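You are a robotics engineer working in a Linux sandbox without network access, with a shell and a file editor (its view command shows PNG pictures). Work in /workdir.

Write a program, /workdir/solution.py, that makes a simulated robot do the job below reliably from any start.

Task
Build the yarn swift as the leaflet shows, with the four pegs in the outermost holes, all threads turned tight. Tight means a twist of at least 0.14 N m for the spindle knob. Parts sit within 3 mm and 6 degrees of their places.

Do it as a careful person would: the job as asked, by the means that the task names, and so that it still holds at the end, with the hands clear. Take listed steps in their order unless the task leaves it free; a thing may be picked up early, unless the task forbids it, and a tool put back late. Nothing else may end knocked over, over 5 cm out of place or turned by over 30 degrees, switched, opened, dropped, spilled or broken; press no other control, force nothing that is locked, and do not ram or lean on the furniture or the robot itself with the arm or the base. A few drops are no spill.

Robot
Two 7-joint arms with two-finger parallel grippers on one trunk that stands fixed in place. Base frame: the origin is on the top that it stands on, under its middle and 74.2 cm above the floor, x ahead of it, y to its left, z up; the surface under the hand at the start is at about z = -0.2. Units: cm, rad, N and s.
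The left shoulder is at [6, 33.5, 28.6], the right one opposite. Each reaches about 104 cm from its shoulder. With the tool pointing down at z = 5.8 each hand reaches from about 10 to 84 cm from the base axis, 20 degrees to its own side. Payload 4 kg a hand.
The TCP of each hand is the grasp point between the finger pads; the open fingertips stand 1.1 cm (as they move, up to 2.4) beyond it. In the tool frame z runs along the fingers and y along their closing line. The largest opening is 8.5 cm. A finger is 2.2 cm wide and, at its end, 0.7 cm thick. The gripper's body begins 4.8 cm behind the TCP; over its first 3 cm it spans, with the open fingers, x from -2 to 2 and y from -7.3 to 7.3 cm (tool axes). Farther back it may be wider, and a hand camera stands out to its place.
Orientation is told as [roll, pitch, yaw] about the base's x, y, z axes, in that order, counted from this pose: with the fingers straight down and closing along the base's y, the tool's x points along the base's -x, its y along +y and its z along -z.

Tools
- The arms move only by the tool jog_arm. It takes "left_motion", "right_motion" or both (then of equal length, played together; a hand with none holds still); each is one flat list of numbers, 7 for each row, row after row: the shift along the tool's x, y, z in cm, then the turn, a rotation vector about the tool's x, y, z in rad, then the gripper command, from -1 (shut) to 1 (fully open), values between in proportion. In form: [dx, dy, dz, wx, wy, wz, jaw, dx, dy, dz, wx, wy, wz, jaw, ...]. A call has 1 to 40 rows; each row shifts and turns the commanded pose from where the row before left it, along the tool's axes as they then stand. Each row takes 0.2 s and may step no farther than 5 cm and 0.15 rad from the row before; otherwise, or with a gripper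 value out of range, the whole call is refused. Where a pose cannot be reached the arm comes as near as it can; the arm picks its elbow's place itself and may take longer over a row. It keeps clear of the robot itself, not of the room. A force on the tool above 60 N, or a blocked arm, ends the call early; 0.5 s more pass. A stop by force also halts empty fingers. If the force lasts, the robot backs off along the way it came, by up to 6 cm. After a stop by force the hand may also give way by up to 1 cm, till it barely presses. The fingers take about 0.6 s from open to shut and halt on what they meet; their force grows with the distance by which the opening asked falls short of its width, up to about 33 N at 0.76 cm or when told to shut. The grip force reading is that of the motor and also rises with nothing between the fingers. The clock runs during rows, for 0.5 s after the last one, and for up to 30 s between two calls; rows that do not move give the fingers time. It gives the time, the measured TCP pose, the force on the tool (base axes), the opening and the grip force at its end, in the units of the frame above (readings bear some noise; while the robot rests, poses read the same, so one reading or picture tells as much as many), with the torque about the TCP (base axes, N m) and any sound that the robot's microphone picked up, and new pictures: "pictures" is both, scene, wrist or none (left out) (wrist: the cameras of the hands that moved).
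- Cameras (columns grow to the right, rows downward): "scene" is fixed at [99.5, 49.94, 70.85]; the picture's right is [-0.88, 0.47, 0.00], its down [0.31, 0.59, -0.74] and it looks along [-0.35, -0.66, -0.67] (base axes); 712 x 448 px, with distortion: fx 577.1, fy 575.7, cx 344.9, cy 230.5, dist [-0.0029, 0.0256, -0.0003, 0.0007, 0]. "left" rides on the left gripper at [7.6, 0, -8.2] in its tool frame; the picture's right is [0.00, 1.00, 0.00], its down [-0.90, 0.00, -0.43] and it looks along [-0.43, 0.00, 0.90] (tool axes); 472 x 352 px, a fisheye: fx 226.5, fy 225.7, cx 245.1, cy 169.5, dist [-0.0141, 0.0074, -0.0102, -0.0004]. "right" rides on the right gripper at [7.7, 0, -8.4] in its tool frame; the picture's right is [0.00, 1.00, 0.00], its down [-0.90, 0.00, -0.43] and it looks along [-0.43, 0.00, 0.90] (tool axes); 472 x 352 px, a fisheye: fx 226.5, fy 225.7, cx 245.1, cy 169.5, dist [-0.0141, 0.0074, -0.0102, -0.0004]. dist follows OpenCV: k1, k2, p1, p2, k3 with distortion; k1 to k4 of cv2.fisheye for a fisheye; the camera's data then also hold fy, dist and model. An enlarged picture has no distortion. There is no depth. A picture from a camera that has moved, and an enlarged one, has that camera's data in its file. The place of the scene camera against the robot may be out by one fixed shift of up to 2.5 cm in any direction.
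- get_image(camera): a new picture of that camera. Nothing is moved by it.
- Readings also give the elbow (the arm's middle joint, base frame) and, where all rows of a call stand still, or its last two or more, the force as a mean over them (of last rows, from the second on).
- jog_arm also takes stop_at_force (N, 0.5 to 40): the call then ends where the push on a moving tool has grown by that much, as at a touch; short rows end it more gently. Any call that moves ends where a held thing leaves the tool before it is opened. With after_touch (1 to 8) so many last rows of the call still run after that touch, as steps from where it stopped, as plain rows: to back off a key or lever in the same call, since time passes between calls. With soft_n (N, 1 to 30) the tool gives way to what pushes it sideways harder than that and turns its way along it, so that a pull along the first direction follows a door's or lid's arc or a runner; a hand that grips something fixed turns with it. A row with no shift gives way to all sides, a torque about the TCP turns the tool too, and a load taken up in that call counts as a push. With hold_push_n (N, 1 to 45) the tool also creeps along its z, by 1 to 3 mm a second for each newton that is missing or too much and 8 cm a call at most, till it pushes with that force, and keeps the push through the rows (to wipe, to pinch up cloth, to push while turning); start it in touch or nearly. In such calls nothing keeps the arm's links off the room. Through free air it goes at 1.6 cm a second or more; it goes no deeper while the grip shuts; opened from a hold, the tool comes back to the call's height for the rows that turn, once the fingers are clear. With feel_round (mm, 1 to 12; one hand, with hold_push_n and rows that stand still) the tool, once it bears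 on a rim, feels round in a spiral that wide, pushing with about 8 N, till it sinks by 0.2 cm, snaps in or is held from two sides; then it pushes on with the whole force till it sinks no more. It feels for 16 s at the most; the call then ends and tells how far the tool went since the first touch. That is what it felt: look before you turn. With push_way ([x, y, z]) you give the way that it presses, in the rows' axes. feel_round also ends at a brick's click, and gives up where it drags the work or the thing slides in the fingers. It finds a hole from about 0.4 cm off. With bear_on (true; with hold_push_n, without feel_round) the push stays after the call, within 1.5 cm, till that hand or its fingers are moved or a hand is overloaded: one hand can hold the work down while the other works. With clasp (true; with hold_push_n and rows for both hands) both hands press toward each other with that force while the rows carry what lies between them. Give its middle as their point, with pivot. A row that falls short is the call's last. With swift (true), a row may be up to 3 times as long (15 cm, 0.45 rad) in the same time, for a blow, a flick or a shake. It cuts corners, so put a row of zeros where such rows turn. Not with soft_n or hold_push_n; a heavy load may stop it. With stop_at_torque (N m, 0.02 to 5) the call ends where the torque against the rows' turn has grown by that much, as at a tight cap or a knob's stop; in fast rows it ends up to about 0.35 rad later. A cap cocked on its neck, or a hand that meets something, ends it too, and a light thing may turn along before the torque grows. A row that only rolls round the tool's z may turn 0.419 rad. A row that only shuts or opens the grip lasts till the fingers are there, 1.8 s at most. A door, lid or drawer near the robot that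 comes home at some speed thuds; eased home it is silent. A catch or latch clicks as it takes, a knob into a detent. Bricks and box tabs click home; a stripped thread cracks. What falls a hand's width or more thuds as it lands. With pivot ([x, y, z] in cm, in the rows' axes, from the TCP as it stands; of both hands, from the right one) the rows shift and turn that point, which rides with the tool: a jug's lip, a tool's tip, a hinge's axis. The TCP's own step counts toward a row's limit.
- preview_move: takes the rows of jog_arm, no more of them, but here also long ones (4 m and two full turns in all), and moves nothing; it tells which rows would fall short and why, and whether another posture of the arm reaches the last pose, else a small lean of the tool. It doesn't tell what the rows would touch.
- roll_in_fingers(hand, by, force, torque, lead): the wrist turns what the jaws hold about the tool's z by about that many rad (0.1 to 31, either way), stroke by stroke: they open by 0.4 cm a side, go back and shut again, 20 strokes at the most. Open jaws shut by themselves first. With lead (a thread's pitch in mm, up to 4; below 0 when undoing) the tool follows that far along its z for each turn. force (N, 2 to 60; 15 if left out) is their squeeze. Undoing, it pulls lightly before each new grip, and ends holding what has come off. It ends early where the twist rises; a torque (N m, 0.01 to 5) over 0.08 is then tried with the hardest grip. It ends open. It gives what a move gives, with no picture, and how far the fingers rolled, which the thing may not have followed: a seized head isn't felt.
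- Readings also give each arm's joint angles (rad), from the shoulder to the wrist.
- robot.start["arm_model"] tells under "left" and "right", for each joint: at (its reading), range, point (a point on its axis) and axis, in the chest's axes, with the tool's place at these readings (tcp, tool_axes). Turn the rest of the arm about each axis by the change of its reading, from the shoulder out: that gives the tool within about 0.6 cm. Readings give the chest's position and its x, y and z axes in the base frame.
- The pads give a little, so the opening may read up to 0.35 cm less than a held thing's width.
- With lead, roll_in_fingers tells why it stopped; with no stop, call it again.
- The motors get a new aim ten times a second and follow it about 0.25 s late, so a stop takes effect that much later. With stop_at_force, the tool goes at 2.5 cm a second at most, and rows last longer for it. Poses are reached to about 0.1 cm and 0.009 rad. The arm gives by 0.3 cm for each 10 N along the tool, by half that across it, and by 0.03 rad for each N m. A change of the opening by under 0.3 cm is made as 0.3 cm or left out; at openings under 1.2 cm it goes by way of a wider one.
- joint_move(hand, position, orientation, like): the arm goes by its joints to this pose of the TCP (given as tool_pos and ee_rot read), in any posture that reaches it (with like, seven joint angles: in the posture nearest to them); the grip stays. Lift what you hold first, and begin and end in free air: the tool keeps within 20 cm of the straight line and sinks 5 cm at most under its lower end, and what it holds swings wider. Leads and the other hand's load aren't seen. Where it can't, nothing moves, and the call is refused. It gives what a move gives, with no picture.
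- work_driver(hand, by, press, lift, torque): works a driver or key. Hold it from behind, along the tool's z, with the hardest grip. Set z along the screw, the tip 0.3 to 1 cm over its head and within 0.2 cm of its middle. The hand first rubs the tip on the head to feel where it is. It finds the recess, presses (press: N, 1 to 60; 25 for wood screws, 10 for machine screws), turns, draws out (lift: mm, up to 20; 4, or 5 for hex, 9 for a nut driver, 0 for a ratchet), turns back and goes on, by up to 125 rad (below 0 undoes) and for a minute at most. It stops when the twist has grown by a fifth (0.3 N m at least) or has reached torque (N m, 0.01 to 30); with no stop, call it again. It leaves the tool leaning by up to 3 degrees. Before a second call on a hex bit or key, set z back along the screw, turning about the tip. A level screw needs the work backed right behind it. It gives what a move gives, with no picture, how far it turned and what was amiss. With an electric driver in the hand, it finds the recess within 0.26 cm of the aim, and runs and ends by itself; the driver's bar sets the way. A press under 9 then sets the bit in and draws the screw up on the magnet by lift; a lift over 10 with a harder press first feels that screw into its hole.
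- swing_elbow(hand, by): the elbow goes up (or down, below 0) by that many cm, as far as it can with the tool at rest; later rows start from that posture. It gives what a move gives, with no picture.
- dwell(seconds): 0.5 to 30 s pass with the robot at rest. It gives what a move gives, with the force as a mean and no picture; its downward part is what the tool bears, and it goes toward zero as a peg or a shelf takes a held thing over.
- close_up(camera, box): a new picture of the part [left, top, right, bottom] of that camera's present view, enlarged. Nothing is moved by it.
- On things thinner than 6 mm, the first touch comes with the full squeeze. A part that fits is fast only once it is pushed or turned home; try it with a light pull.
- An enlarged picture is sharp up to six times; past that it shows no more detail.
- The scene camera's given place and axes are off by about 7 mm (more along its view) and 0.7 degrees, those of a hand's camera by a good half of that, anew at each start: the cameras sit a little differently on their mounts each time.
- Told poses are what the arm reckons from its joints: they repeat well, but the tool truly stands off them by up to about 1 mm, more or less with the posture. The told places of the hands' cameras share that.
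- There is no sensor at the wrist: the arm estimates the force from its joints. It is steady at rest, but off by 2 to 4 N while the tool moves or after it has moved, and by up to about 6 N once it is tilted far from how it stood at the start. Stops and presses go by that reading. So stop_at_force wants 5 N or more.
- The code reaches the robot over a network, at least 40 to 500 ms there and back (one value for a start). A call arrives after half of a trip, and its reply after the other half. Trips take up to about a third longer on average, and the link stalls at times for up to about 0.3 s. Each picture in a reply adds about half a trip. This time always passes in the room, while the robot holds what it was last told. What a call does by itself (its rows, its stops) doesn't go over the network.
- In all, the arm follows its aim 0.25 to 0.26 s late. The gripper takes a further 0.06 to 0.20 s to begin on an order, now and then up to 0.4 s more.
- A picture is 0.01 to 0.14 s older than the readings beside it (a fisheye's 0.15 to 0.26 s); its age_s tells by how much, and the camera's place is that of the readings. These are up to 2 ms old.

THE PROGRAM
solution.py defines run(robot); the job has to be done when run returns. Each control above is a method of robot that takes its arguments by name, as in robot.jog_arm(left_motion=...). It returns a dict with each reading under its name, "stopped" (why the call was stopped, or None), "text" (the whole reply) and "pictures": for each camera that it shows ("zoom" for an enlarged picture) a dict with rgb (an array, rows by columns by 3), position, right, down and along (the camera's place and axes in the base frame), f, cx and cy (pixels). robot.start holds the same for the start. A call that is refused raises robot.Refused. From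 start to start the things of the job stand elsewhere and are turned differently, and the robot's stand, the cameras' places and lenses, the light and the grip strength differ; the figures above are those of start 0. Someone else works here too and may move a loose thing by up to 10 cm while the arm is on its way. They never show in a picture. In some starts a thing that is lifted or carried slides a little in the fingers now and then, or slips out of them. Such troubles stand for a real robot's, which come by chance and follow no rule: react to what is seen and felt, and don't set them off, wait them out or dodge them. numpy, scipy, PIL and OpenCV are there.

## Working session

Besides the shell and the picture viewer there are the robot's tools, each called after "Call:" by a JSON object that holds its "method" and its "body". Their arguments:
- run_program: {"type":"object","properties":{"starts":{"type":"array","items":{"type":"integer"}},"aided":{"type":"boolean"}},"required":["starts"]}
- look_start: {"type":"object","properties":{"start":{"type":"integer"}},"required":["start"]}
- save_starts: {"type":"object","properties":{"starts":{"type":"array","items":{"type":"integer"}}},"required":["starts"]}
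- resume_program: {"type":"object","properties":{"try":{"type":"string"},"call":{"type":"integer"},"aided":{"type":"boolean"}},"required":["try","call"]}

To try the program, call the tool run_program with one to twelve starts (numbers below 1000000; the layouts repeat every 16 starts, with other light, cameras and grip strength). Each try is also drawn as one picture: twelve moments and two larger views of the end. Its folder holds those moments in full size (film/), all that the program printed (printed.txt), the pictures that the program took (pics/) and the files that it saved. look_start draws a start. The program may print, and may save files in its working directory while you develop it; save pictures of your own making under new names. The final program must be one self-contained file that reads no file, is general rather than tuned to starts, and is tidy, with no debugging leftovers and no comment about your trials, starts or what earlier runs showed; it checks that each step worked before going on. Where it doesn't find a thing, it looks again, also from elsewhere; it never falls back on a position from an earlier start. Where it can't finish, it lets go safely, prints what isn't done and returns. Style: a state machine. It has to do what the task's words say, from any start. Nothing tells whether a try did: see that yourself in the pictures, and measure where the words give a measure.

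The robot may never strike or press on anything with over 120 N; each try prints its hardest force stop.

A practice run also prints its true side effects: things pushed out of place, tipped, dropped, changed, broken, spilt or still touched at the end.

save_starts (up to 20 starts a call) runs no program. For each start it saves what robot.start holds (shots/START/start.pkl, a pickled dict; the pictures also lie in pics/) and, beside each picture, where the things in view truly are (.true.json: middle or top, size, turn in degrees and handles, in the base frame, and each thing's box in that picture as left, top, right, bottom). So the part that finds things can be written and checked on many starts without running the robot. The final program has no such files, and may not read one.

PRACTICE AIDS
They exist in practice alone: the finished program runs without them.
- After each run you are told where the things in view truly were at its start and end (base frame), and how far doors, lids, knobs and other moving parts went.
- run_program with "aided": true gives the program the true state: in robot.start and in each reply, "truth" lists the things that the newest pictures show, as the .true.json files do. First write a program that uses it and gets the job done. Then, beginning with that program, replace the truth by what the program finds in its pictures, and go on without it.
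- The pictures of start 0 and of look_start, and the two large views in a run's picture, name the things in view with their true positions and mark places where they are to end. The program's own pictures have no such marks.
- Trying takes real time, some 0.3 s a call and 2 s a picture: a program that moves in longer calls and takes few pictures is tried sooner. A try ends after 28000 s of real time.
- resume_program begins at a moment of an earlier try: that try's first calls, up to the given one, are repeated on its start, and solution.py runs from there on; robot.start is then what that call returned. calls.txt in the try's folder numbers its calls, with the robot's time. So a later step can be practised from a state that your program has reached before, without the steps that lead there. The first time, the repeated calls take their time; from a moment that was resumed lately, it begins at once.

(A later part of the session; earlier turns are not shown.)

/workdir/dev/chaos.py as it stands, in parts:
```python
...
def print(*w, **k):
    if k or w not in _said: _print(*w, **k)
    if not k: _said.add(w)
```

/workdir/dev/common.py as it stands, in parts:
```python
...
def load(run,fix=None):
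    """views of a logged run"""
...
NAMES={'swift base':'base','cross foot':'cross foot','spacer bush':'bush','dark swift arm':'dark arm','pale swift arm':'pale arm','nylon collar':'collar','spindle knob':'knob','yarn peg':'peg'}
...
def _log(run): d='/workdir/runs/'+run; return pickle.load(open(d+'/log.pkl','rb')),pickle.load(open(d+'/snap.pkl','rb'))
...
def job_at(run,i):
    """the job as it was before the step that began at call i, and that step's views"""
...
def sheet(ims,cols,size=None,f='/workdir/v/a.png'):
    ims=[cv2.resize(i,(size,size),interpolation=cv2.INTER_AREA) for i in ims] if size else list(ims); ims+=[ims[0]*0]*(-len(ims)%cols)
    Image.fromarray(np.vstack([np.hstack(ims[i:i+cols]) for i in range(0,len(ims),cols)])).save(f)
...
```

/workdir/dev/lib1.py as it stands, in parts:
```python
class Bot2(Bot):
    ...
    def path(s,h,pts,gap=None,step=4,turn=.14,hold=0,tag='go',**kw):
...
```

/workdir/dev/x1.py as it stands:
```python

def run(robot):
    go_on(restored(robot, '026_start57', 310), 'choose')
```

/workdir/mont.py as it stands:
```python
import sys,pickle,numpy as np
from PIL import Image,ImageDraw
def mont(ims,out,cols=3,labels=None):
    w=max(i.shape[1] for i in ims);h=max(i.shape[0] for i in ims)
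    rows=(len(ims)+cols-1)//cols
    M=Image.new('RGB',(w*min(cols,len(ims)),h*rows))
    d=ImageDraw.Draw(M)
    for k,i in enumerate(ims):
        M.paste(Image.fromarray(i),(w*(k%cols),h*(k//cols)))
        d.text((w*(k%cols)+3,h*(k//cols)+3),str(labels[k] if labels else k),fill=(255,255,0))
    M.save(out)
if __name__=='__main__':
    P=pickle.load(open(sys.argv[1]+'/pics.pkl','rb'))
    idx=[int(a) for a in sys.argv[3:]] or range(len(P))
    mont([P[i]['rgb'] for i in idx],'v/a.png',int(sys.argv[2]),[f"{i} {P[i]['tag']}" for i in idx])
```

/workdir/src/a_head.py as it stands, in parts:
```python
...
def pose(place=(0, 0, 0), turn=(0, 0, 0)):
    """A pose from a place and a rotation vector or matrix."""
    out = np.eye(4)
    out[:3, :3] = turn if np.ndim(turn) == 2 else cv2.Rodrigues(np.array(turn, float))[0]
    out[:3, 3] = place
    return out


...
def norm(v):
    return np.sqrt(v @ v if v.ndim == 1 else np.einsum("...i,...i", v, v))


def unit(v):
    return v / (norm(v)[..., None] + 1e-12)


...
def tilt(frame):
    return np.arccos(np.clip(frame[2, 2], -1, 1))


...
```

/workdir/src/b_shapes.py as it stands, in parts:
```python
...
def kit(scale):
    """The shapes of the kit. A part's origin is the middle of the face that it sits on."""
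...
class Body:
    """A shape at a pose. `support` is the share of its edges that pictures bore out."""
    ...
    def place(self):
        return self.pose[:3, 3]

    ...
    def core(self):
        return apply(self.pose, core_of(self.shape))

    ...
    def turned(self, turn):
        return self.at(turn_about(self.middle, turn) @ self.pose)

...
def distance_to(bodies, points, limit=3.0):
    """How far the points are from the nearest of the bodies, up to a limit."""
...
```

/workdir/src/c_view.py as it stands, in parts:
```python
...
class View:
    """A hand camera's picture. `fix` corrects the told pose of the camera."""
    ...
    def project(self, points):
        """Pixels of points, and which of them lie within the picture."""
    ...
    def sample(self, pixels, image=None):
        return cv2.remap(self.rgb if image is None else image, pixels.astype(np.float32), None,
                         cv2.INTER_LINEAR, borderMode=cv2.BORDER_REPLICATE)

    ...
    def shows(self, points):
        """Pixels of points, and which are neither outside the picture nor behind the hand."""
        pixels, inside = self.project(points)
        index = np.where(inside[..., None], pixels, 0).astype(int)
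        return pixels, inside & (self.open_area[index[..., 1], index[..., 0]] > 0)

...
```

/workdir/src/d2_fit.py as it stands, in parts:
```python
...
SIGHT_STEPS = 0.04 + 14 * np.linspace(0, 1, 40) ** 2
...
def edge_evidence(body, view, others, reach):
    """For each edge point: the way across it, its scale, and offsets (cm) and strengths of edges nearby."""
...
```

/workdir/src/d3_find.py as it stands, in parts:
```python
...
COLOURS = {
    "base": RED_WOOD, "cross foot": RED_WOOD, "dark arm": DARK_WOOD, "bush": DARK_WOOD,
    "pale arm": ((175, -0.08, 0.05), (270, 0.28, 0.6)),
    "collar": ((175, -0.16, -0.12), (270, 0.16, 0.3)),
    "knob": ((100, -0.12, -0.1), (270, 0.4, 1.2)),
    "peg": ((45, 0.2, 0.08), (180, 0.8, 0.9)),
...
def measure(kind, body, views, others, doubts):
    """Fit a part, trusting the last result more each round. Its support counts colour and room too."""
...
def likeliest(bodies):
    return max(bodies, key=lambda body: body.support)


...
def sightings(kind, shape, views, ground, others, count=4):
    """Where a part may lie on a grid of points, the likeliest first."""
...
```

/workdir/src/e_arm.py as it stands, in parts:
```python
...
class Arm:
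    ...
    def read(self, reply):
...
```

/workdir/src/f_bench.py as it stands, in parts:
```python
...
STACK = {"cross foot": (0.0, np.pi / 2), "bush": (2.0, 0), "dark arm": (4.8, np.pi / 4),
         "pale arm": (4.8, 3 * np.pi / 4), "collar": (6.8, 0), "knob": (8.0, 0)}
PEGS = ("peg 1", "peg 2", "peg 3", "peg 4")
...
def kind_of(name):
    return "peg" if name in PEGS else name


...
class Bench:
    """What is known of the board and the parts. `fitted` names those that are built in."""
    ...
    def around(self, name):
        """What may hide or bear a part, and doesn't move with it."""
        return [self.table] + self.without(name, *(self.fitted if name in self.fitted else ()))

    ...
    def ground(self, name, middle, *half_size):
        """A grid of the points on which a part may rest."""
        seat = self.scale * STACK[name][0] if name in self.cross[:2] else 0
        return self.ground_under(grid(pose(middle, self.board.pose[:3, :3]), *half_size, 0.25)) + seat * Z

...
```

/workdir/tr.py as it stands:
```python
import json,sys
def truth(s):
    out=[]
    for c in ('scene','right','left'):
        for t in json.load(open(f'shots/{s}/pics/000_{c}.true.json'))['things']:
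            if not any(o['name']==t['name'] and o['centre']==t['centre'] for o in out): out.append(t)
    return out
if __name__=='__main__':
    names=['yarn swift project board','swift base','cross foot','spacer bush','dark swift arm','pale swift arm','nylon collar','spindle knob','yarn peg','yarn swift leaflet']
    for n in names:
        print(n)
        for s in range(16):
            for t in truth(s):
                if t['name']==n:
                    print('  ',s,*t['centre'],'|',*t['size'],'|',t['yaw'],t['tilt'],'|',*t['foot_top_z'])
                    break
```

```bash
cd /workdir; cat dev/common.py dev/tail.py dev/resume.py dev/res.sh; ls dev; ls runs | tr '\n' ' '; nproc; df -h . | tail -1
```

```text
import glob,pickle,sys,time,json
import numpy as np
sys.path.insert(0,'/workdir')
np.set_printoptions(precision=3,suppress=True,linewidth=170)
for f in sorted(glob.glob('/workdir/src/*.py')):
    exec(compile(open(f).read(),f,'exec'),globals())
from mont import mont
from tr import truth
from PIL import Image
def rpose(r,h): return pose(r[h+'_tool_pos'],Rotation.from_euler('xyz',r[h+'_ee_rot']).as_matrix()@np.diag([-1.,1,-1]))
def u8(x): return np.clip(x,0,255).astype(np.uint8)
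def things(t): return t['things'] if isinstance(t,dict) else t
def load(run,fix=None):
    """views of a logged run"""
    start,log=pickle.load(open(glob.glob(f'/workdir/runs/{run}')[0]+'/log.pkl','rb'))
    out=[];last=start;tr=start.get('truth')
    for i,(name,kw,r,tag) in enumerate([('start',{},start,'start')]+log):
        if 'left_tool_pos' in r: last=r
        tr=r.get('truth',tr)
        for k,p in r.get('pictures',{}).items():
            h=kw['camera'] if k=='zoom' else k
            if h=='scene': continue
            v=View(p,fix[h] if fix else np.eye(4),rpose(last,h),last[h+'_finger_gap']); v.side=h; v.tag=tag; v.truth=tr and things(tr); v.call=i
            out.append(v)
    return out
def tboard(T):
    b=[t for t in T if 'project' in t['name']][0]; z=[t for t in T if t['name']=='swift base'][0]['foot_top_z'][0]
    return pose(at_height(b['centre'],z),Z*np.radians(b['yaw'])),b['size'][0]/82
def draw(v,bodies,others=(),k=1,crop=None):
    im=cv2.resize(u8(v.rgb),None,fx=k,fy=k,interpolation=cv2.INTER_CUBIC); allp=[]
    for b in bodies:
        p,_=edges_in_sight(b,v,[o for o in list(others)+list(bodies) if o is not b])
        for q in v.project(p)[0]:
            q=((q+.5)*k-.5).round().astype(int); allp.append(q); im[max(q[1]-1,0):q[1]+1,max(q[0]-1,0):q[0]+1]=(0,255,0)
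    if crop and allp:
        c=np.clip(np.mean(allp,0).astype(int),crop//2,np.array(im.shape[1::-1])-crop//2); im=im[c[1]-crop//2:c[1]+crop//2,c[0]-crop//2:c[0]+crop//2]
    return im
NAMES={'swift base':'base','cross foot':'cross foot','spacer bush':'bush','dark swift arm':'dark arm','pale swift arm':'pale arm','nylon collar':'collar','spindle knob':'knob','yarn peg':'peg'}
def tbody(t,K):
    sh=K[NAMES[t['name']]]; return Body(sh,pose(np.array(t['centre'])-sh.middle*(4.6 if 'base' in t['name'] else 1),Z*np.radians(t['yaw'])))
def calibrated(run,st):
    V=load(run); B,s=tboard(truth(st)); K=kit(s); fix={}
    for h in('left','right'): fix[h],z=calibrate([v for v in V if v.side==h and v.tag=='survey'],Body(K['board'],B))
    return load(run,fix),B,s
def note(*w): print(*w)
def surveyed(run):
    fix,B,s=pickle.load(open('/workdir/dev/cal.pkl','rb'))[run]
    return load(run,fix),B,s
def mosaic(V,frame,hx,hy,step=.1):
    pts=grid(frame,hx,hy,step); acc=0;w=1e-9
    for v in V:
        im,ok=v.from_above(pts); k=(ok*v.merit(pts)**6)[...,None]; acc=acc+k*im; w=w+k
    return u8(acc/w)[::-1]
def ran(run):
    fix,B,s=pickle.load(open(glob.glob(f'/workdir/runs/{run}')[0]+'/cal.pkl','rb'))
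    return load(run,fix),B,s
def calls(run,a=0,b=None):
    start,log=pickle.load(open(glob.glob(f'/workdir/runs/{run}')[0]+'/log.pkl','rb'))
    for i,(n,kw,r,tag) in list(enumerate(log,1))[a:b]:
        if 'time_s' not in r or n in('close_up','get_image'): continue
        h=kw.get('hand') or ('left' if 'left_motion' in kw else 'right' if 'right_motion' in kw else h)
        print(i,n[:4],h[0],len(kw.get(h+'_motion',[]))//7,r['time_s'],r[h+'_tool_pos'],r[h+'_finger_gap'],r[h+'_force'],np.round(r[h+'_joint angles'],1),(r['stopped'] or '')[:50],tag if isinstance(tag,str) else '')
def rlog(run): return pickle.load(open(glob.glob(f'/workdir/runs/{run}')[0]+'/log.pkl','rb'))[1]
def tdict(r): return {NAMES[t['name']]:t for t in things(r.get('truth') or []) if t['name'] in NAMES}
sys.path.insert(0,'/workdir/dev')
from snap import Replay
@lru_cache(1)
def _log(run): d='/workdir/runs/'+run; return pickle.load(open(d+'/log.pkl','rb')),pickle.load(open(d+'/snap.pkl','rb'))
def steps(run,word): return [i for i,(t,_) in _log(run)[1].items() if t.startswith(word)]
def job_at(run,i):
    """the job as it was before the step that began at call i, and that step's views"""
    (start,log),S=_log(run); tag,s=S[i]; j=Job(Replay(start,log,i)); b=j.bench=j.crew.bench=Bench(Body(kit(s['scale'])['board'],s['board']),s['scale'])
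    b.parts={n:Body(b.kit[kind_of(n)],p) for n,p in s['parts'].items()}; b.fitted=list(s['fitted']); A={a.side:a for a in j.crew.arms}
    for h in A: vars(A[h]).update(s['arms'][h])
    j.crew.active=A[s['active']]; j.name,j.goal,j.drift=s['name'],s['goal'],s.get('drift',pose())
    if s['plan']: j.plan=Plan(**dict(s['plan'],arm=A[s['plan']['arm']]))
    if s['load'] is not None: j.arm.load=Body(b.kit[kind_of(j.name)],s['load']); b.parts.pop(j.name,None)
    V=[]; end=min([k for k in S if k>i]+[len(log)]); last=start
    for k,(n,kw,r,_) in enumerate(log[:end]):
        if 'left_tool_pos' in r: last=r
        if k>=i and n in('close_up','get_image'):
            h=kw['camera']; v=View(list(r['pictures'].values())[0],A[h].fix,rpose(last,h),last[h+'_finger_gap'],A[h].load); v.truth=things(r.get('truth') or []); v.side=h; V.append(v)
    return j,V
def sheet(ims,cols,size=None,f='/workdir/v/a.png'):
    ims=[cv2.resize(i,(size,size),interpolation=cv2.INTER_AREA) for i in ims] if size else list(ims); ims+=[ims[0]*0]*(-len(ims)%cols)
    Image.fromarray(np.vstack([np.hstack(ims[i:i+cols]) for i in range(0,len(ims),cols)])).save(f)
def changes(run,a=0,b=None,tol=.5):
    last={}
    for i,(n,kw,r,tag) in list(enumerate(rlog(run),1))[:b]:
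        out=[]
        for t in things(r.get('truth') or []):
            k=t['name']; 
            if 'peg' in k: continue
            v=np.r_[t['centre'],t['yaw']/10,t['tilt']/10] if 'yaw' in t else np.array(t['centre'])
            if k not in last or norm(v-last[k])>tol:
                if k in last: out.append(f"{k} {t['centre']} y{t.get('yaw')} t{t.get('tilt')}")
                last[k]=v
        if out and i>=a: print(i,tag,r.get('time_s'),*out)


# ---- dev only
import pickle as _pk, time as _tm, traceback as _tb
np.set_printoptions(precision=3, suppress=True, linewidth=200)
class _Logged:
    def __init__(s, robot):
        s._r = robot; s.start = robot.start; s.Refused = robot.Refused; s.log = []; s.tag=''
    def __getstate__(s): return {}
    def __setstate__(s, d): pass
    def __getattr__(s, name):
        if name.startswith('_'): raise AttributeError(name)
        f = getattr(s._r, name)
        def call(**kw):
            r = f(**kw); s.log.append((name, kw, r, s.tag)); return r
        return call
def snapshot(j):
    b=j.bench; p=j.plan
    return b and dict(name=j.name,board=b.board.pose,scale=b.scale,parts={n:x.pose.copy() for n,x in b.parts.items()},fitted=list(b.fitted),active=j.crew.active.side,
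        arms={a.side:{k:getattr(a,k) for k in('fix','aim','tool','gap','opening','roll','joints')} for a in j.crew.arms},
        plan=p and dict(vars(p),arm=p.arm.side),load=j.arm.load and j.arm.load.pose,goal=j.goal,drift=j.drift)
_S = {}
_run = run
def run(robot):
    L = _Logged(robot); t = _tm.time()
    try: _run(L)
    finally:
        _pk.dump(_S, open('snap.pkl', 'wb'))
        _pk.dump((L.start, L.log), open('log.pkl', 'wb'))
        print('real', round(_tm.time() - t), 'cpu', round(_tm.process_time()), 'calls', len(L.log), 'from', round(t) % 10000)


import pickle
def restored(robot, run, i):
    """the job as it was at call i of a logged run, on a live robot"""
    d = '/workdir/runs/' + run
    start, log = pickle.load(open(d + '/log.pkl', 'rb')); S = pickle.load(open(d + '/snap.pkl', 'rb')); del log
    s = S[max(k for k in S if k <= i)][1]; now = robot.start; robot.start = start; j = Job(robot); robot.start = dict(start, **{k: v for k, v in now.items() if k != 'pictures'})
    b = j.bench = j.crew.bench = Bench(Body(kit(s['scale'])['board'], s['board']), s['scale'])
    b.parts = {n: Body(b.kit[kind_of(n)], p) for n, p in s['parts'].items()}; b.fitted = list(s['fitted']); A = {a.side: a for a in j.crew.arms}
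    for h in A:
        vars(A[h]).update(s['arms'][h])
        if h + '_tool_pos' in now: A[h].read(now); A[h].aim = A[h].tool
    j.crew.active = A[s['active']]; j.name, j.goal, j.drift = s['name'], s['goal'], s['drift']
    if s['plan']: j.plan = Plan(**dict(s['plan'], arm=A[s['plan']['arm']]))
    if s['load'] is not None: j.arm.load = Body(b.kit[kind_of(j.name)], s['load'])
    return j
def go_on(j, state):
    j.survey = getattr(j, state); j.run()
#!/bin/bash
# dev/res.sh RUN CALL STATE [extra.py]: build a solution.py that goes on from there
cd /workdir; printf "\ndef run(robot):\n    go_on(restored(robot, '$1', $2), '$3')\n" > dev/x1.py; shift 3; ./build.sh dev dev/resume.py dev/x1.py "$@"
cal.pkl
chaos.py
cols.pkl
common.py
conf.pkl
e1.py
e2.py
e3.py
e4.py
e5.py
e6.py
e7.py
e8.py
ed.py
lib0.py
lib1.py
mock.py
res.sh
resume.py
snap.py
st.py
t1.py
t10.py
t11.py
t12.py
t13.py
t14.py
t15.py
t16.py
t17.py
t18.py
t19.py
t2.py
t20.py
t21.py
t22.py
t23.py
t24.py
t25.py
t26.py
t27.py
t28.py
t29.py
t3.py
t30.py
t31.py
t32.py
t33.py
t34.py
t35.py
t36.py
t4.py
t5.py
t6.py
t7.py
t8.py
t9.py
tail.py
tl.py
x.py
x1.py
002_start4 003_start14 004_start14 005_start14 006_start14 007_start14 008_start14 009_start14 010_start14 011_start14 012_start14 014_start0 014_start10 014_start12 014_start9 015_start17 015_start18 015_start21 015_start23 015_start24 015_start27 015_start29 015_start41 016_start11 016_start27 017_start27 018_start32 018_start33 018_start37 018_start39 018_start40 018_start43 018_start44 018_start45 019_start32 019_start33 019_start37 019_start40 019_start44 019_start45 020_start14 020_start4 020_start5 021_start5 022_start5 023_start0 023_start1 023_start10 023_start11 023_start12 023_start13 023_start2 023_start3 023_start6 023_start7 023_start8 023_start9 024_start10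 024_start12 024_start13 024_start14 024_start15 024_start34 024_start35 024_start4 024_start42 024_start47 024_start5 024_start6 025_start12 026_start48 026_start49 026_start51 026_start55 026_start56 026_start57 026_start60 026_start61 027_start57 2
/dev/vda        252G  8.4G   73G  11% /
```

```bash
cd /workdir; ls runs/027*; cat runs/027*/notes.txt | cut -c1-170 | head -90; cat dev/t36.py; cat dev/t33.py
```

```text
calls.txt
film
film.png
log.pkl
notes.txt
pics
printed.txt
snap.pkl
solution.py
== 0 choose knob
swift dark arm [38.881  4.049  0.791] 0.6 0.47
swift base [38.891  4.007  0.791] 0.6 0.51
bore -1 1.01
bore -1 1.05
inspect knob [46.472  0.288  1.868] 0.0 -> [46.779  0.848  1.736] 0.08 0.11
inspect knob [50.984  4.852  1.892] 0.41 -> [51.853  1.15   2.471] 1.6 0.37
bore -1 1.03
bore -1 0.74
inspect knob [51.853  1.15   2.471] 0.37 -> [52.064  3.204  2.537] 3.14 0.39
== 19 devise knob
SETBACK it can't be gripped where it is
== 19 recover knob
== 19 choose knob
swift dark arm [38.9    3.993  0.791] -0.1 0.48
swift base [38.89   3.948  0.791] -0.0 0.47
inspect knob [52.064  3.204  2.537] 0.0 -> [53.658  6.978  2.675] 1.62 0.38
inspect knob [53.658  6.978  2.675] 0.38 -> [56.872 11.167  2.214] 1.51 0.24
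inspect knob [56.866  4.209  2.015] 0.42 -> [56.229  6.211  2.937] 1.76 0.3
inspect knob [56.229  6.211  2.937] 0.3 -> [57.109  2.601  1.914] 3.08 0.54
== 41 devise knob
SETBACK it can't be gripped where it is
== 41 recover knob
== 41 choose knob
swift dark arm [38.889  4.013  0.791] -0.0 0.48
swift base [38.885  3.968  0.791] -0.0 0.47
inspect knob [57.109  2.601  1.864] 0.0 -> [56.456  7.064  2.72 ] 1.76 0.43
inspect knob [56.456  7.064  2.72 ] 0.43 -> [56.331  4.553  3.01 ] 1.6 0.31
== 53 devise knob
plan knob 0.4 left False 0.1 [38.9   -5.032  8.284] [42.403 -4.316  8.284]
== 53 turn_cross knob
== 59 choose knob
swift dark arm [38.935  3.953  0.791] -0.5 0.28
swift base [38.9    3.961  0.791] 0.1 0.47
inspect knob [56.331  4.553  3.01 ] 0.31 -> [52.048  3.441  2.022] 0.03 0.34
bore -1 0.68
bore -1 0.59
inspect knob [52.048  3.441  2.022] 0.34 -> [52.043  3.428  1.978] 3.13 0.26
bore -1 0.67
bore -1 0.6
inspect knob [52.091  3.465  2.709] 0.84 -> [52.054  3.436  2.015] 3.12 0.27
bore -1 1.03
inspect knob [ 36.519 -21.663   1.422] 0.5 -> [ 35.737 -22.664   0.771] 1.34 0.34
== 89 devise knob
plan knob -0.39 left False 0.1 [42.35  -4.352  8.284] [38.96  -5.039  8.284]
== 89 turn_cross knob
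== 95 choose knob
swift dark arm [38.946  3.922  0.791] 1.1 0.29
swift base [38.893  3.98   0.791] -0.1 0.45
bore -1 1.0
inspect knob [ 35.737 -22.664   0.771] 0.34 -> [ 36.493 -23.075   0.078] 1.31 0.15
bore -1 1.05
inspect knob [ 38.263 -13.578   2.406] 0.69 -> [ 39.244 -14.05    2.309] 1.32 0.41
== 110 devise knob
plan knob 0.4 left False 0.1 [39.129 -5.017  8.284] [42.614 -4.215  8.284]
== 110 turn_cross knob
== 116 choose knob
swift dark arm [38.914  3.902  0.791] -0.9 0.32
swift base [38.871  3.952  0.791] 0.1 0.42
bore -1 0.96
bore -1 1.05
inspect knob [ 39.244 -14.05    2.309] 0.41 -> [ 38.87  -15.673   2.18 ] 0.52 0.09
inspect knob [ 48.811 -12.08    2.334] 0.74 -> [ 45.585 -13.03    2.425] 1.67 0.64
inspect knob [ 45.585 -13.03    2.425] 0.64 -> [48.541 -9.875  2.594] 1.71 0.31
== 135 devise knob
plan knob -0.4 left False 0.1 [42.459 -4.302  8.284] [38.932 -5.048  8.284]
== 135 turn_cross knob
== 141 choose knob
swift dark arm [38.888  3.83   0.791] 1.4 0.29
swift base [38.893  3.916  0.791] -0.1 0.47
bore -1 1.0
bore -1 1.0
inspect knob [48.541 -9.875  2.594] 0.31 -> [ 51.05  -11.318   2.727] 0.59 0.09
bore -1 1.0
bore -1 1.03
inspect knob [52.092  3.575  1.759] 0.55 -> [52.057  3.404  2.036] 0.01 0.28
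inspect knob [ 37.399 -22.604   1.303] 0.48 -> [ 38.921 -20.33   -0.784] 1.59 0.29
inspect knob [ 38.921 -20.33   -0.784] 0.29 -> [ 37.028 -18.522   1.645] 1.52 0.37
== 165 devise knob
plan knob 0 left False 9.6 [ 36.62  -18.922   3.181] [54.358 -7.007  3.972]
== 165 reach knob
reach [-0.327  0.542 -0.   ] 0.19
SETBACK it is no longer where it was
== 167 recover knob
== 167 choose knob
swift dark arm [38.892  3.793  0.791] -1.0 0.31
swift base [38.888  3.872  0.791] 0.1 0.46
bore -1 1.05
inspect knob [ 37.028 -18.522   1.645] 0.37 -> [ 36.842 -19.064   0.95 ] 1.38 0.25
inspect knob [ 40.033 -14.522   2.568] 0.73 -> [ 38.446 -14.47    2.733] 1.51 0.56
"""search regression on logged runs: first candidate right/wrong supports"""
exec(open('/workdir/dev/common.py').read())
import os
note=lambda*a:0
for d in sys.argv[1:]:
    run=os.path.basename(d)
    try: i=steps(run,'choose')[0]
    except Exception: continue
    j,_=job_at(run,i); b=j.bench; T=dict(b.parts)
    if 'take_stock' not in str([t for t,_ in _log(run)[1].values()][:2]): continue
    W=[v for v in load(run,{a.side:a.fix for a in j.crew.arms}) if v.fisheye is not None][:17]
    b.parts={n:T[n] for n in PEGS}; out=[]; t=time.time()
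    for n in ('pale arm','dark arm','base','cross foot','collar','bush','knob'):
        f=sightings(n,b.kit[n],W,b.ground(n,b.board.place,52,28),b.around(n))
        good=[x.support for x in f if norm((x.middle-T[n].middle)[:2])<1.2]+[0]; bad=[x.support for x in f if norm((x.middle-T[n].middle)[:2])>2]+[0]
        b.parts[n]=T[n]; out.append(f"{good[0]*100:.0f}/{bad[0]*100:.0f}"+'!'*int(bad[0]>good[0]-.03))
    print(run,*out,round(time.time()-t),flush=True)
"""confusion: fit each kind to close-ups of its look-alikes"""
exec(open('/workdir/dev/common.py').read())
import os
rows=[]
G=[('bush','collar','knob'),('dark arm','pale arm')]
def col(body,V):
    out=[]
    for v in V:
        px,sh=v.shows(apply(body.pose,0.7*body.shape.skin+0.3*body.shape.middle)); r,g,b=np.median(v.sample(px[None])[0,sh],axis=0)+8; out.append([(r+g+b)/3,np.log(r/g),np.log(g/b)])
    return np.array(out)
for d in sys.argv[1:]:
    run=os.path.basename(d)
    if not os.path.exists(d+'/snap.pkl'): continue
    S=_log(run)[1]; keys=sorted(S); done=set()
    for a,b in zip(keys,keys[1:]):
        if S[a][0].startswith('choose') and S[b][0].startswith('reach'):
            name=S[b][1]['name']; g=[g for g in G if name in g]
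            if not g or name in done: continue
            done.add(name)
            try: _,V=job_at(run,a); j,W=job_at(run,b)
            except Exception as e: continue
            body=j.bench.parts[name]; V=V[-2:]; oth=[j.bench.board]
            for k in g[0]:
                sh=j.bench.kit[k]; f=[]
                for dz in {0,body.shape.top-sh.top}:
                    x=measure(k,Body(sh,shifted(body.pose,dz*Z)),V,oth,(.5,.3,.15)); c=colour_match(k,x,V); f.append((x.support/c,c,x.place[2]-body.place[2],col(x,V)))
                rows.append((run,name,k,*max(f,key=lambda e:e[0])))
pickle.dump(rows,open('dev/conf.pkl','wb'))
for n,k in sorted({r[1:3] for r in rows}):
    a=np.array([r[3:6] for r in rows if r[1:3]==(n,k)])
    print(f'{n:9}as {k:9}',len(a),'edge',np.percentile(a[:,0],[0,50,100]).round(2),'colour',np.percentile(a[:,1],[0,10,50,100]).round(2),'both',np.percentile(a[:,0]*a[:,1],[0,50,100]).round(2),'dz',np.median(a[:,2]).round(1))
```

```bash
cd /workdir; cp -r src bak/src_027; cat > dev/t37.py <<'E'
"""collect true and phantom finds in close-up pairs"""
exec(open('/workdir/dev/common.py').read())
import os
note=lambda*a:0
rows=[]
def pack(V): return [(v.picture,inverse(v.told)@v.pose,v.tool,v.gap) for v in V]
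def centre(V,z):
    ps=[]
    for v in V:
        e=v.pose[:3,3]; c=(np.array(v.rgb.shape[1::-1])/2-v.centre)/v.focal; d=v.pose[:3,:3]@np.r_[c,1]; ps.append(e+d*(z-e[2])/d[2])
    return np.mean(ps,0)
for d in sys.argv[2:]:
    run=os.path.basename(d)
    if not os.path.exists(d+'/snap.pkl'): continue
    S=_log(run)[1]; keys=sorted(S)
    for a,b in zip(keys,keys[1:]):
        if not S[a][0].startswith('choose') or not S[b][1]: continue
        name=S[b][1]['name']
        if name not in (*STACK,*PEGS): continue
        try: _,V=job_at(run,a); j,_=job_at(run,b)
        except Exception as e: continue
        kind=kind_of(name); B=j.bench; V=[v for v in V if v.fisheye is None][2:]; oth=B.around(name); sh=B.kit[kind]
        for k in range(0,len(V)-1,2):
            W=V[k:k+2]; c=centre(W,B.board.place[2]+1.2)
            T=[np.array(t['centre']) for v in W for t in v.truth if NAMES.get(t['name'])==kind]
            if len(V)==2 and name in B.parts: f=[B.parts[name]]
            else: f=sightings(kind,sh,W,B.ground(name,c,sh.half.max()+5,sh.half.max()+5),oth,2)[:2]+[B.parts[name]]*(name in B.parts)
            if not f: continue
            x=likeliest(measure(kind,x,W,oth,(.3,.15)) for x in f)
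            err=min([norm(x.middle-t) for t in T]+[9])
            if x.support>.15 or err<.8: rows.append(dict(run=run,call=a,name=name,snap=S[b][1],views=pack(W),pose=x.pose,support=x.support,err=err))
    print(run,len(rows),end='; ',flush=True)
pickle.dump(rows,open(sys.argv[1],'wb'))
E
export OMP_NUM_THREADS=1 OPENBLAS_NUM_THREADS=1; (timeout 560 python3 dev/t37.py dev/f1.pkl runs/027* runs/026_start{48,49,51} runs/024_start{10,12,13}  > /tmp/o1 2>&1 &) ; timeout 560 python3 dev/t37.py dev/f2.pkl runs/026_start{55,56,57,60,61} runs/024_start{14,15,34}; sleep 5; cat /tmp/o1
```

```text
026_start55 13; 026_start56 26; 026_start57 46; 026_start60 72; 026_start61 92; 024_start14 102; 024_start15 112; 024_start34 124; 027_start57 44; 
```

```bash
cd /workdir; sleep 120; cat /tmp/o1; ls -la dev/f?.pkl; pgrep -f t37
```

```text
027_start57 44; 026_start48 66; 026_start49 82; 026_start51 106; 024_start10 117; 024_start12 127; 024_start13 140; -rw-r--r-- 1 agent agent 187682494 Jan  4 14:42 dev/f1.pkl
-rw-r--r-- 1 agent agent 166303517 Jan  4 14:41 dev/f2.pkl
```

```bash
cd /workdir; cat > dev/t38.py <<'E'
"""features of true and phantom finds"""
exec(open('/workdir/dev/common.py').read())
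note=lambda*a:0
rows=pickle.load(open('dev/f1.pkl','rb'))+pickle.load(open('dev/f2.pkl','rb'))
_B={}
def unpack(r):
    s=r['snap']
    if s['scale'] not in _B: _B[s['scale']]=Bench(Body(kit(s['scale'])['board'],s['board']),s['scale'])
    b=copy(_B[s['scale']]); b.parts={n:Body(b.kit[kind_of(n)],p) for n,p in s['parts'].items()}; b.fitted=list(s['fitted'])
    return b,[View(*v) for v in r['views']],Body(b.kit[kind_of(r['name'])],r['pose']),b.around(r['name'])
if __name__=='__main__':
  for r in sorted(rows,key=lambda r:(kind_of(r['name']),r['err']>.8)):
    b,V,x,oth=unpack(r); k=kind_of(r['name']); vis=[];cm=[];cols=[]
    for v in V:
        px,sh=v.shows(x.core); sight=x.core[:,None]+unit(v.pose[:3,3]-x.core)[:,None]*SIGHT_STEPS[4:,None]
        free=distance_to(oth,sight,.1).min(1)>0; vis.append((np.mean(sh),np.mean(sh&free)))
        if (sh&free).any():
            R,G,Bl=(v.sample(px[None])[0,sh&free]+8).T; c=np.c_[(R+G+Bl)/3,np.log(R/G),np.log(G/Bl)]
            cm+=list(np.exp(-norm((c-np.clip(c,*COLOURS[k]))/(35,.08,.08))**2)); cols+=list(c)
    if r['err']>.8 and r['support']>.24 or r['err']<.8 and (k=='knob' or r['support']<.4 or np.mean(vis,0)[1]<.7 or np.mean(cm)<.85):
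      print(r['run'][1:3],r['run'][9:],r['call'],k,'T' if r['err']<.8 else 'F%.0f'%r['err'],'s%.2f t%.1f'%(r['support'],tilt(x.pose)),'v%.1f'%np.mean(vis,0)[1],'c%.2f'%np.mean(cm or 0),*(np.median(cols,0).round(2) if cols and k=='knob' else ''))
E
python3 dev/t38.py
```

```text
24 13 105 bush T s0.51 t1.6 v1.0 c0.83
26 55 108 bush T s0.42 t1.6 v0.4 c1.00
26 48 83 cross foot T s0.37 t0.3 v1.0 c1.00
26 55 62 cross foot T s0.37 t0.1 v1.0 c1.00
26 56 61 cross foot T s0.36 t0.3 v1.0 c1.00
24 12 60 dark arm T s0.40 t0.0 v0.9 c0.78
24 13 154 dark arm T s0.57 t0.1 v1.0 c0.85
26 60 61 dark arm T s0.60 t0.0 v0.8 c0.82
24 34 159 dark arm T s0.37 t0.1 v1.0 c1.00
27 57 0 knob T s0.39 t0.0 v0.3 c0.71 79.91 0.31 0.87
27 57 59 knob T s0.34 t3.1 v0.7 c0.89 211.1 0.09 0.54
27 57 59 knob T s0.26 t3.1 v1.0 c0.92 236.58 0.01 0.3
27 57 59 knob T s0.25 t3.1 v1.0 c0.94 226.51 0.01 0.32
27 57 141 knob T s0.18 t1.4 v0.3 c0.96 170.67 0.25 0.57
27 57 237 knob T s0.28 t0.0 v1.0 c0.91 174.5 0.18 0.51
26 48 288 knob T s0.51 t0.1 v1.0 c0.95 237.85 -0.04 0.15
26 48 304 knob T s0.48 t0.0 v1.0 c0.98 248.65 0.0 0.17
26 48 304 knob T s0.51 t0.0 v1.0 c0.98 244.12 0.0 0.22
26 49 270 knob T s0.43 t0.6 v1.0 c0.98 127.97 0.14 1.03
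26 49 290 knob T s0.55 t0.0 v1.0 c0.96 222.21 0.0 0.44
26 51 266 knob T s0.47 t0.0 v1.0 c0.98 246.01 0.03 0.16
26 51 285 knob T s0.50 t0.1 v1.0 c0.93 197.48 0.13 0.54
26 51 285 knob T s0.50 t0.0 v1.0 c0.94 200.85 0.09 0.26
24 10 207 knob T s0.53 t0.0 v1.0 c0.96 241.36 0.0 0.18
24 10 226 knob T s0.51 t0.0 v1.0 c0.98 222.43 0.0 0.4
24 12 257 knob T s0.47 t0.0 v1.0 c1.00 258.53 0.0 0.05
24 13 242 knob T s0.53 t0.1 v1.0 c0.99 253.92 0.0 0.09
24 13 262 knob T s0.55 t0.0 v1.0 c0.99 236.14 -0.0 0.21
26 55 146 knob T s0.49 t0.1 v1.0 c0.97 216.14 -0.01 0.48
26 55 253 knob T s0.48 t0.0 v1.0 c0.97 233.13 -0.03 0.24
26 55 253 knob T s0.52 t0.0 v1.0 c0.97 232.06 -0.02 0.39
26 55 396 knob T s0.46 t0.0 v1.0 c0.99 211.44 -0.02 0.4
26 55 396 knob T s0.64 t0.0 v0.1 c0.91 109.93 0.27 1.07
26 57 291 knob T s0.43 t0.0 v1.0 c0.94 196.94 0.12 0.52
26 60 273 knob T s0.50 t0.0 v1.0 c0.99 242.55 0.0 0.19
26 60 290 knob T s0.53 t0.0 v1.0 c1.00 247.15 -0.01 0.05
26 60 290 knob T s0.47 t0.0 v1.0 c0.99 250.75 -0.0 0.03
26 61 258 knob T s0.52 t0.0 v1.0 c1.00 261.91 0.0 0.0
26 61 277 knob T s0.63 t0.0 v0.7 c1.00 249.41 -0.0 0.01
26 61 277 knob T s0.52 t0.1 v1.0 c0.99 256.62 -0.0 0.07
24 14 208 knob T s0.56 t0.0 v1.0 c0.99 248.8 -0.04 0.05
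24 15 206 knob T s0.51 t0.0 v1.0 c0.98 235.0 -0.02 0.18
24 34 248 knob T s0.52 t0.0 v1.0 c0.99 245.16 0.07 0.05
27 57 0 knob F6 s0.27 t1.5 v0.0 c0.00
27 57 0 knob F2 s0.33 t1.5 v0.3 c0.70 84.98 0.13 0.08
27 57 19 knob F4 s0.33 t1.5 v0.3 c0.47 76.48 -0.15 -0.12
27 57 19 knob F6 s0.44 t1.6 v0.5 c0.66 100.69 -0.16 -0.12
27 57 19 knob F5 s0.57 t0.1 v0.0 c0.73 86.66 0.22 0.16
27 57 41 knob F6 s0.39 t1.5 v0.3 c0.63 95.81 -0.15 -0.13
27 57 41 knob F5 s0.31 t1.6 v0.3 c0.33 63.74 -0.14 -0.11
27 57 59 knob F9 s0.34 t1.3 v0.9 c0.86 125.27 0.34 0.34
27 57 95 knob F9 s0.41 t0.0 v0.4 c0.77 95.62 -0.13 -0.12
27 57 116 knob F9 s0.65 t1.7 v0.1 c0.64 74.81 0.21 0.42
27 57 116 knob F9 s0.32 t1.7 v0.3 c0.42 72.41 -0.15 -0.1
27 57 141 knob F9 s0.29 t1.6 v0.4 c0.92 103.73 0.38 0.37
27 57 141 knob F9 s0.38 t1.6 v0.9 c0.56 73.11 0.06 0.0
27 57 167 knob F9 s0.25 t1.4 v1.0 c0.64 69.41 0.05 -0.01
27 57 167 knob F9 s0.55 t1.5 v0.5 c0.74 90.31 -0.14 -0.12
27 57 187 knob F9 s0.67 t1.7 v0.0 c0.70 79.21 0.23 0.43
27 57 187 knob F9 s0.39 t1.6 v0.1 c0.54 73.23 -0.13 -0.1
27 57 212 knob F9 s0.26 t0.1 v0.5 c0.95 134.69 0.34 0.32
27 57 212 knob F9 s0.48 t1.5 v0.2 c0.55 59.41 -0.1 -0.07
27 57 237 knob F9 s0.48 t1.6 v0.8 c0.92 136.47 0.34 0.35
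27 57 237 knob F9 s0.25 t1.5 v0.3 c0.89 93.76 0.37 0.38
27 57 237 knob F9 s0.28 t1.4 v1.0 c0.88 106.15 0.37 0.36
27 57 237 knob F9 s0.41 t1.7 v0.8 c0.93 121.3 0.26 0.44
27 57 237 knob F9 s0.25 t1.7 v0.3 c0.99 184.68 0.24 0.13
27 57 306 knob F9 s0.32 t1.5 v0.8 c0.86 90.62 0.04 -0.02
27 57 306 knob F9 s0.35 t1.5 v1.0 c0.90 104.58 0.37 0.37
27 57 325 knob F9 s0.24 t1.5 v0.8 c0.51 67.24 0.07 0.0
27 57 325 knob F9 s0.26 t1.4 v1.0 c0.71 74.39 0.05 -0.02
27 57 325 knob F9 s0.34 t1.3 v0.9 c0.90 124.32 0.34 0.32
27 57 325 knob F9 s0.35 t1.6 v1.0 c1.00 196.31 0.06 0.04
26 51 498 peg T s0.38 t1.6 v0.5 c1.00
26 51 524 peg T s0.23 t1.6 v0.4 c1.00
26 51 524 peg T s0.30 t1.6 v0.8 c0.99
26 51 566 peg T s0.27 t1.6 v1.0 c0.99
26 51 566 peg T s0.27 t1.6 v1.0 c0.99
26 60 414 peg T s0.37 t0.0 v1.0 c0.99
26 60 443 peg T s0.32 t0.0 v1.0 c0.98
26 60 517 peg T s0.49 t1.6 v0.7 c1.00
26 60 517 peg T s0.38 t1.6 v1.0 c1.00
26 60 530 peg T s0.35 t1.6 v1.0 c1.00
26 60 538 peg T s0.39 t1.6 v1.0 c1.00
26 60 546 peg T s0.39 t1.6 v1.0 c1.00
26 60 554 peg T s0.38 t1.6 v1.0 c1.00
26 60 562 peg T s0.37 t1.6 v1.0 c1.00
26 60 578 peg T s0.35 t1.6 v1.0 c0.99
26 60 586 peg T s0.40 t1.6 v1.0 c1.00
26 61 486 peg T s0.38 t0.0 v1.0 c0.98
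26 61 528 peg T s0.33 t1.6 v1.0 c0.88
26 51 566 peg F2 s0.48 t1.3 v0.4 c0.93
```

```bash
cd /workdir; cat > dev/x.py <<'E'
__name__='x'
exec(open('/workdir/dev/t38.py').read())
R=[r for r in rows if r['name']=='knob' and r['err']<.8]
ims=[]
for r in [R[2],R[5],R[9],R[12]]:
    b,V,x,oth=unpack(r)
    if r is R[5]: x=x.turned(np.pi*X)
    for v in V:
        im=u8(v.rgb).copy(); p,ac,pc,off,st=edge_evidence(x,v,oth,.15); m=(st*np.exp(-.5*off**2/(.017**2+(.6/pc[:,None])**2))).max(1)
        im=cv2.resize(im,None,fx=2,fy=2,interpolation=cv2.INTER_CUBIC); P=(v.project(p)[0]+.5)*2-.5
        for q,k in zip(P,m): cv2.circle(im,tuple(q.round().astype(int)),2,(int(255*(1-k)),int(255*k),255*int(k<.3)),-1)
        c=np.clip(P.mean(0).astype(int),260,np.array(im.shape[1::-1])-260); ims.append(im[c[1]-260:c[1]+260,c[0]-260:c[0]+260]); print(v.rgb.shape,np.median(pc).round(),end=' ')
sheet(ims,4,380)
E
python3 dev/x.py
```

```text
(472, 472, 3) 59.0 (472, 472, 3) 58.0 (472, 472, 3) 60.0 (472, 472, 3) 61.0 (472, 472, 3) 57.0 (472, 472, 3) 56.0 (472, 472, 3) 56.0 (472, 472, 3) 57.0 
```

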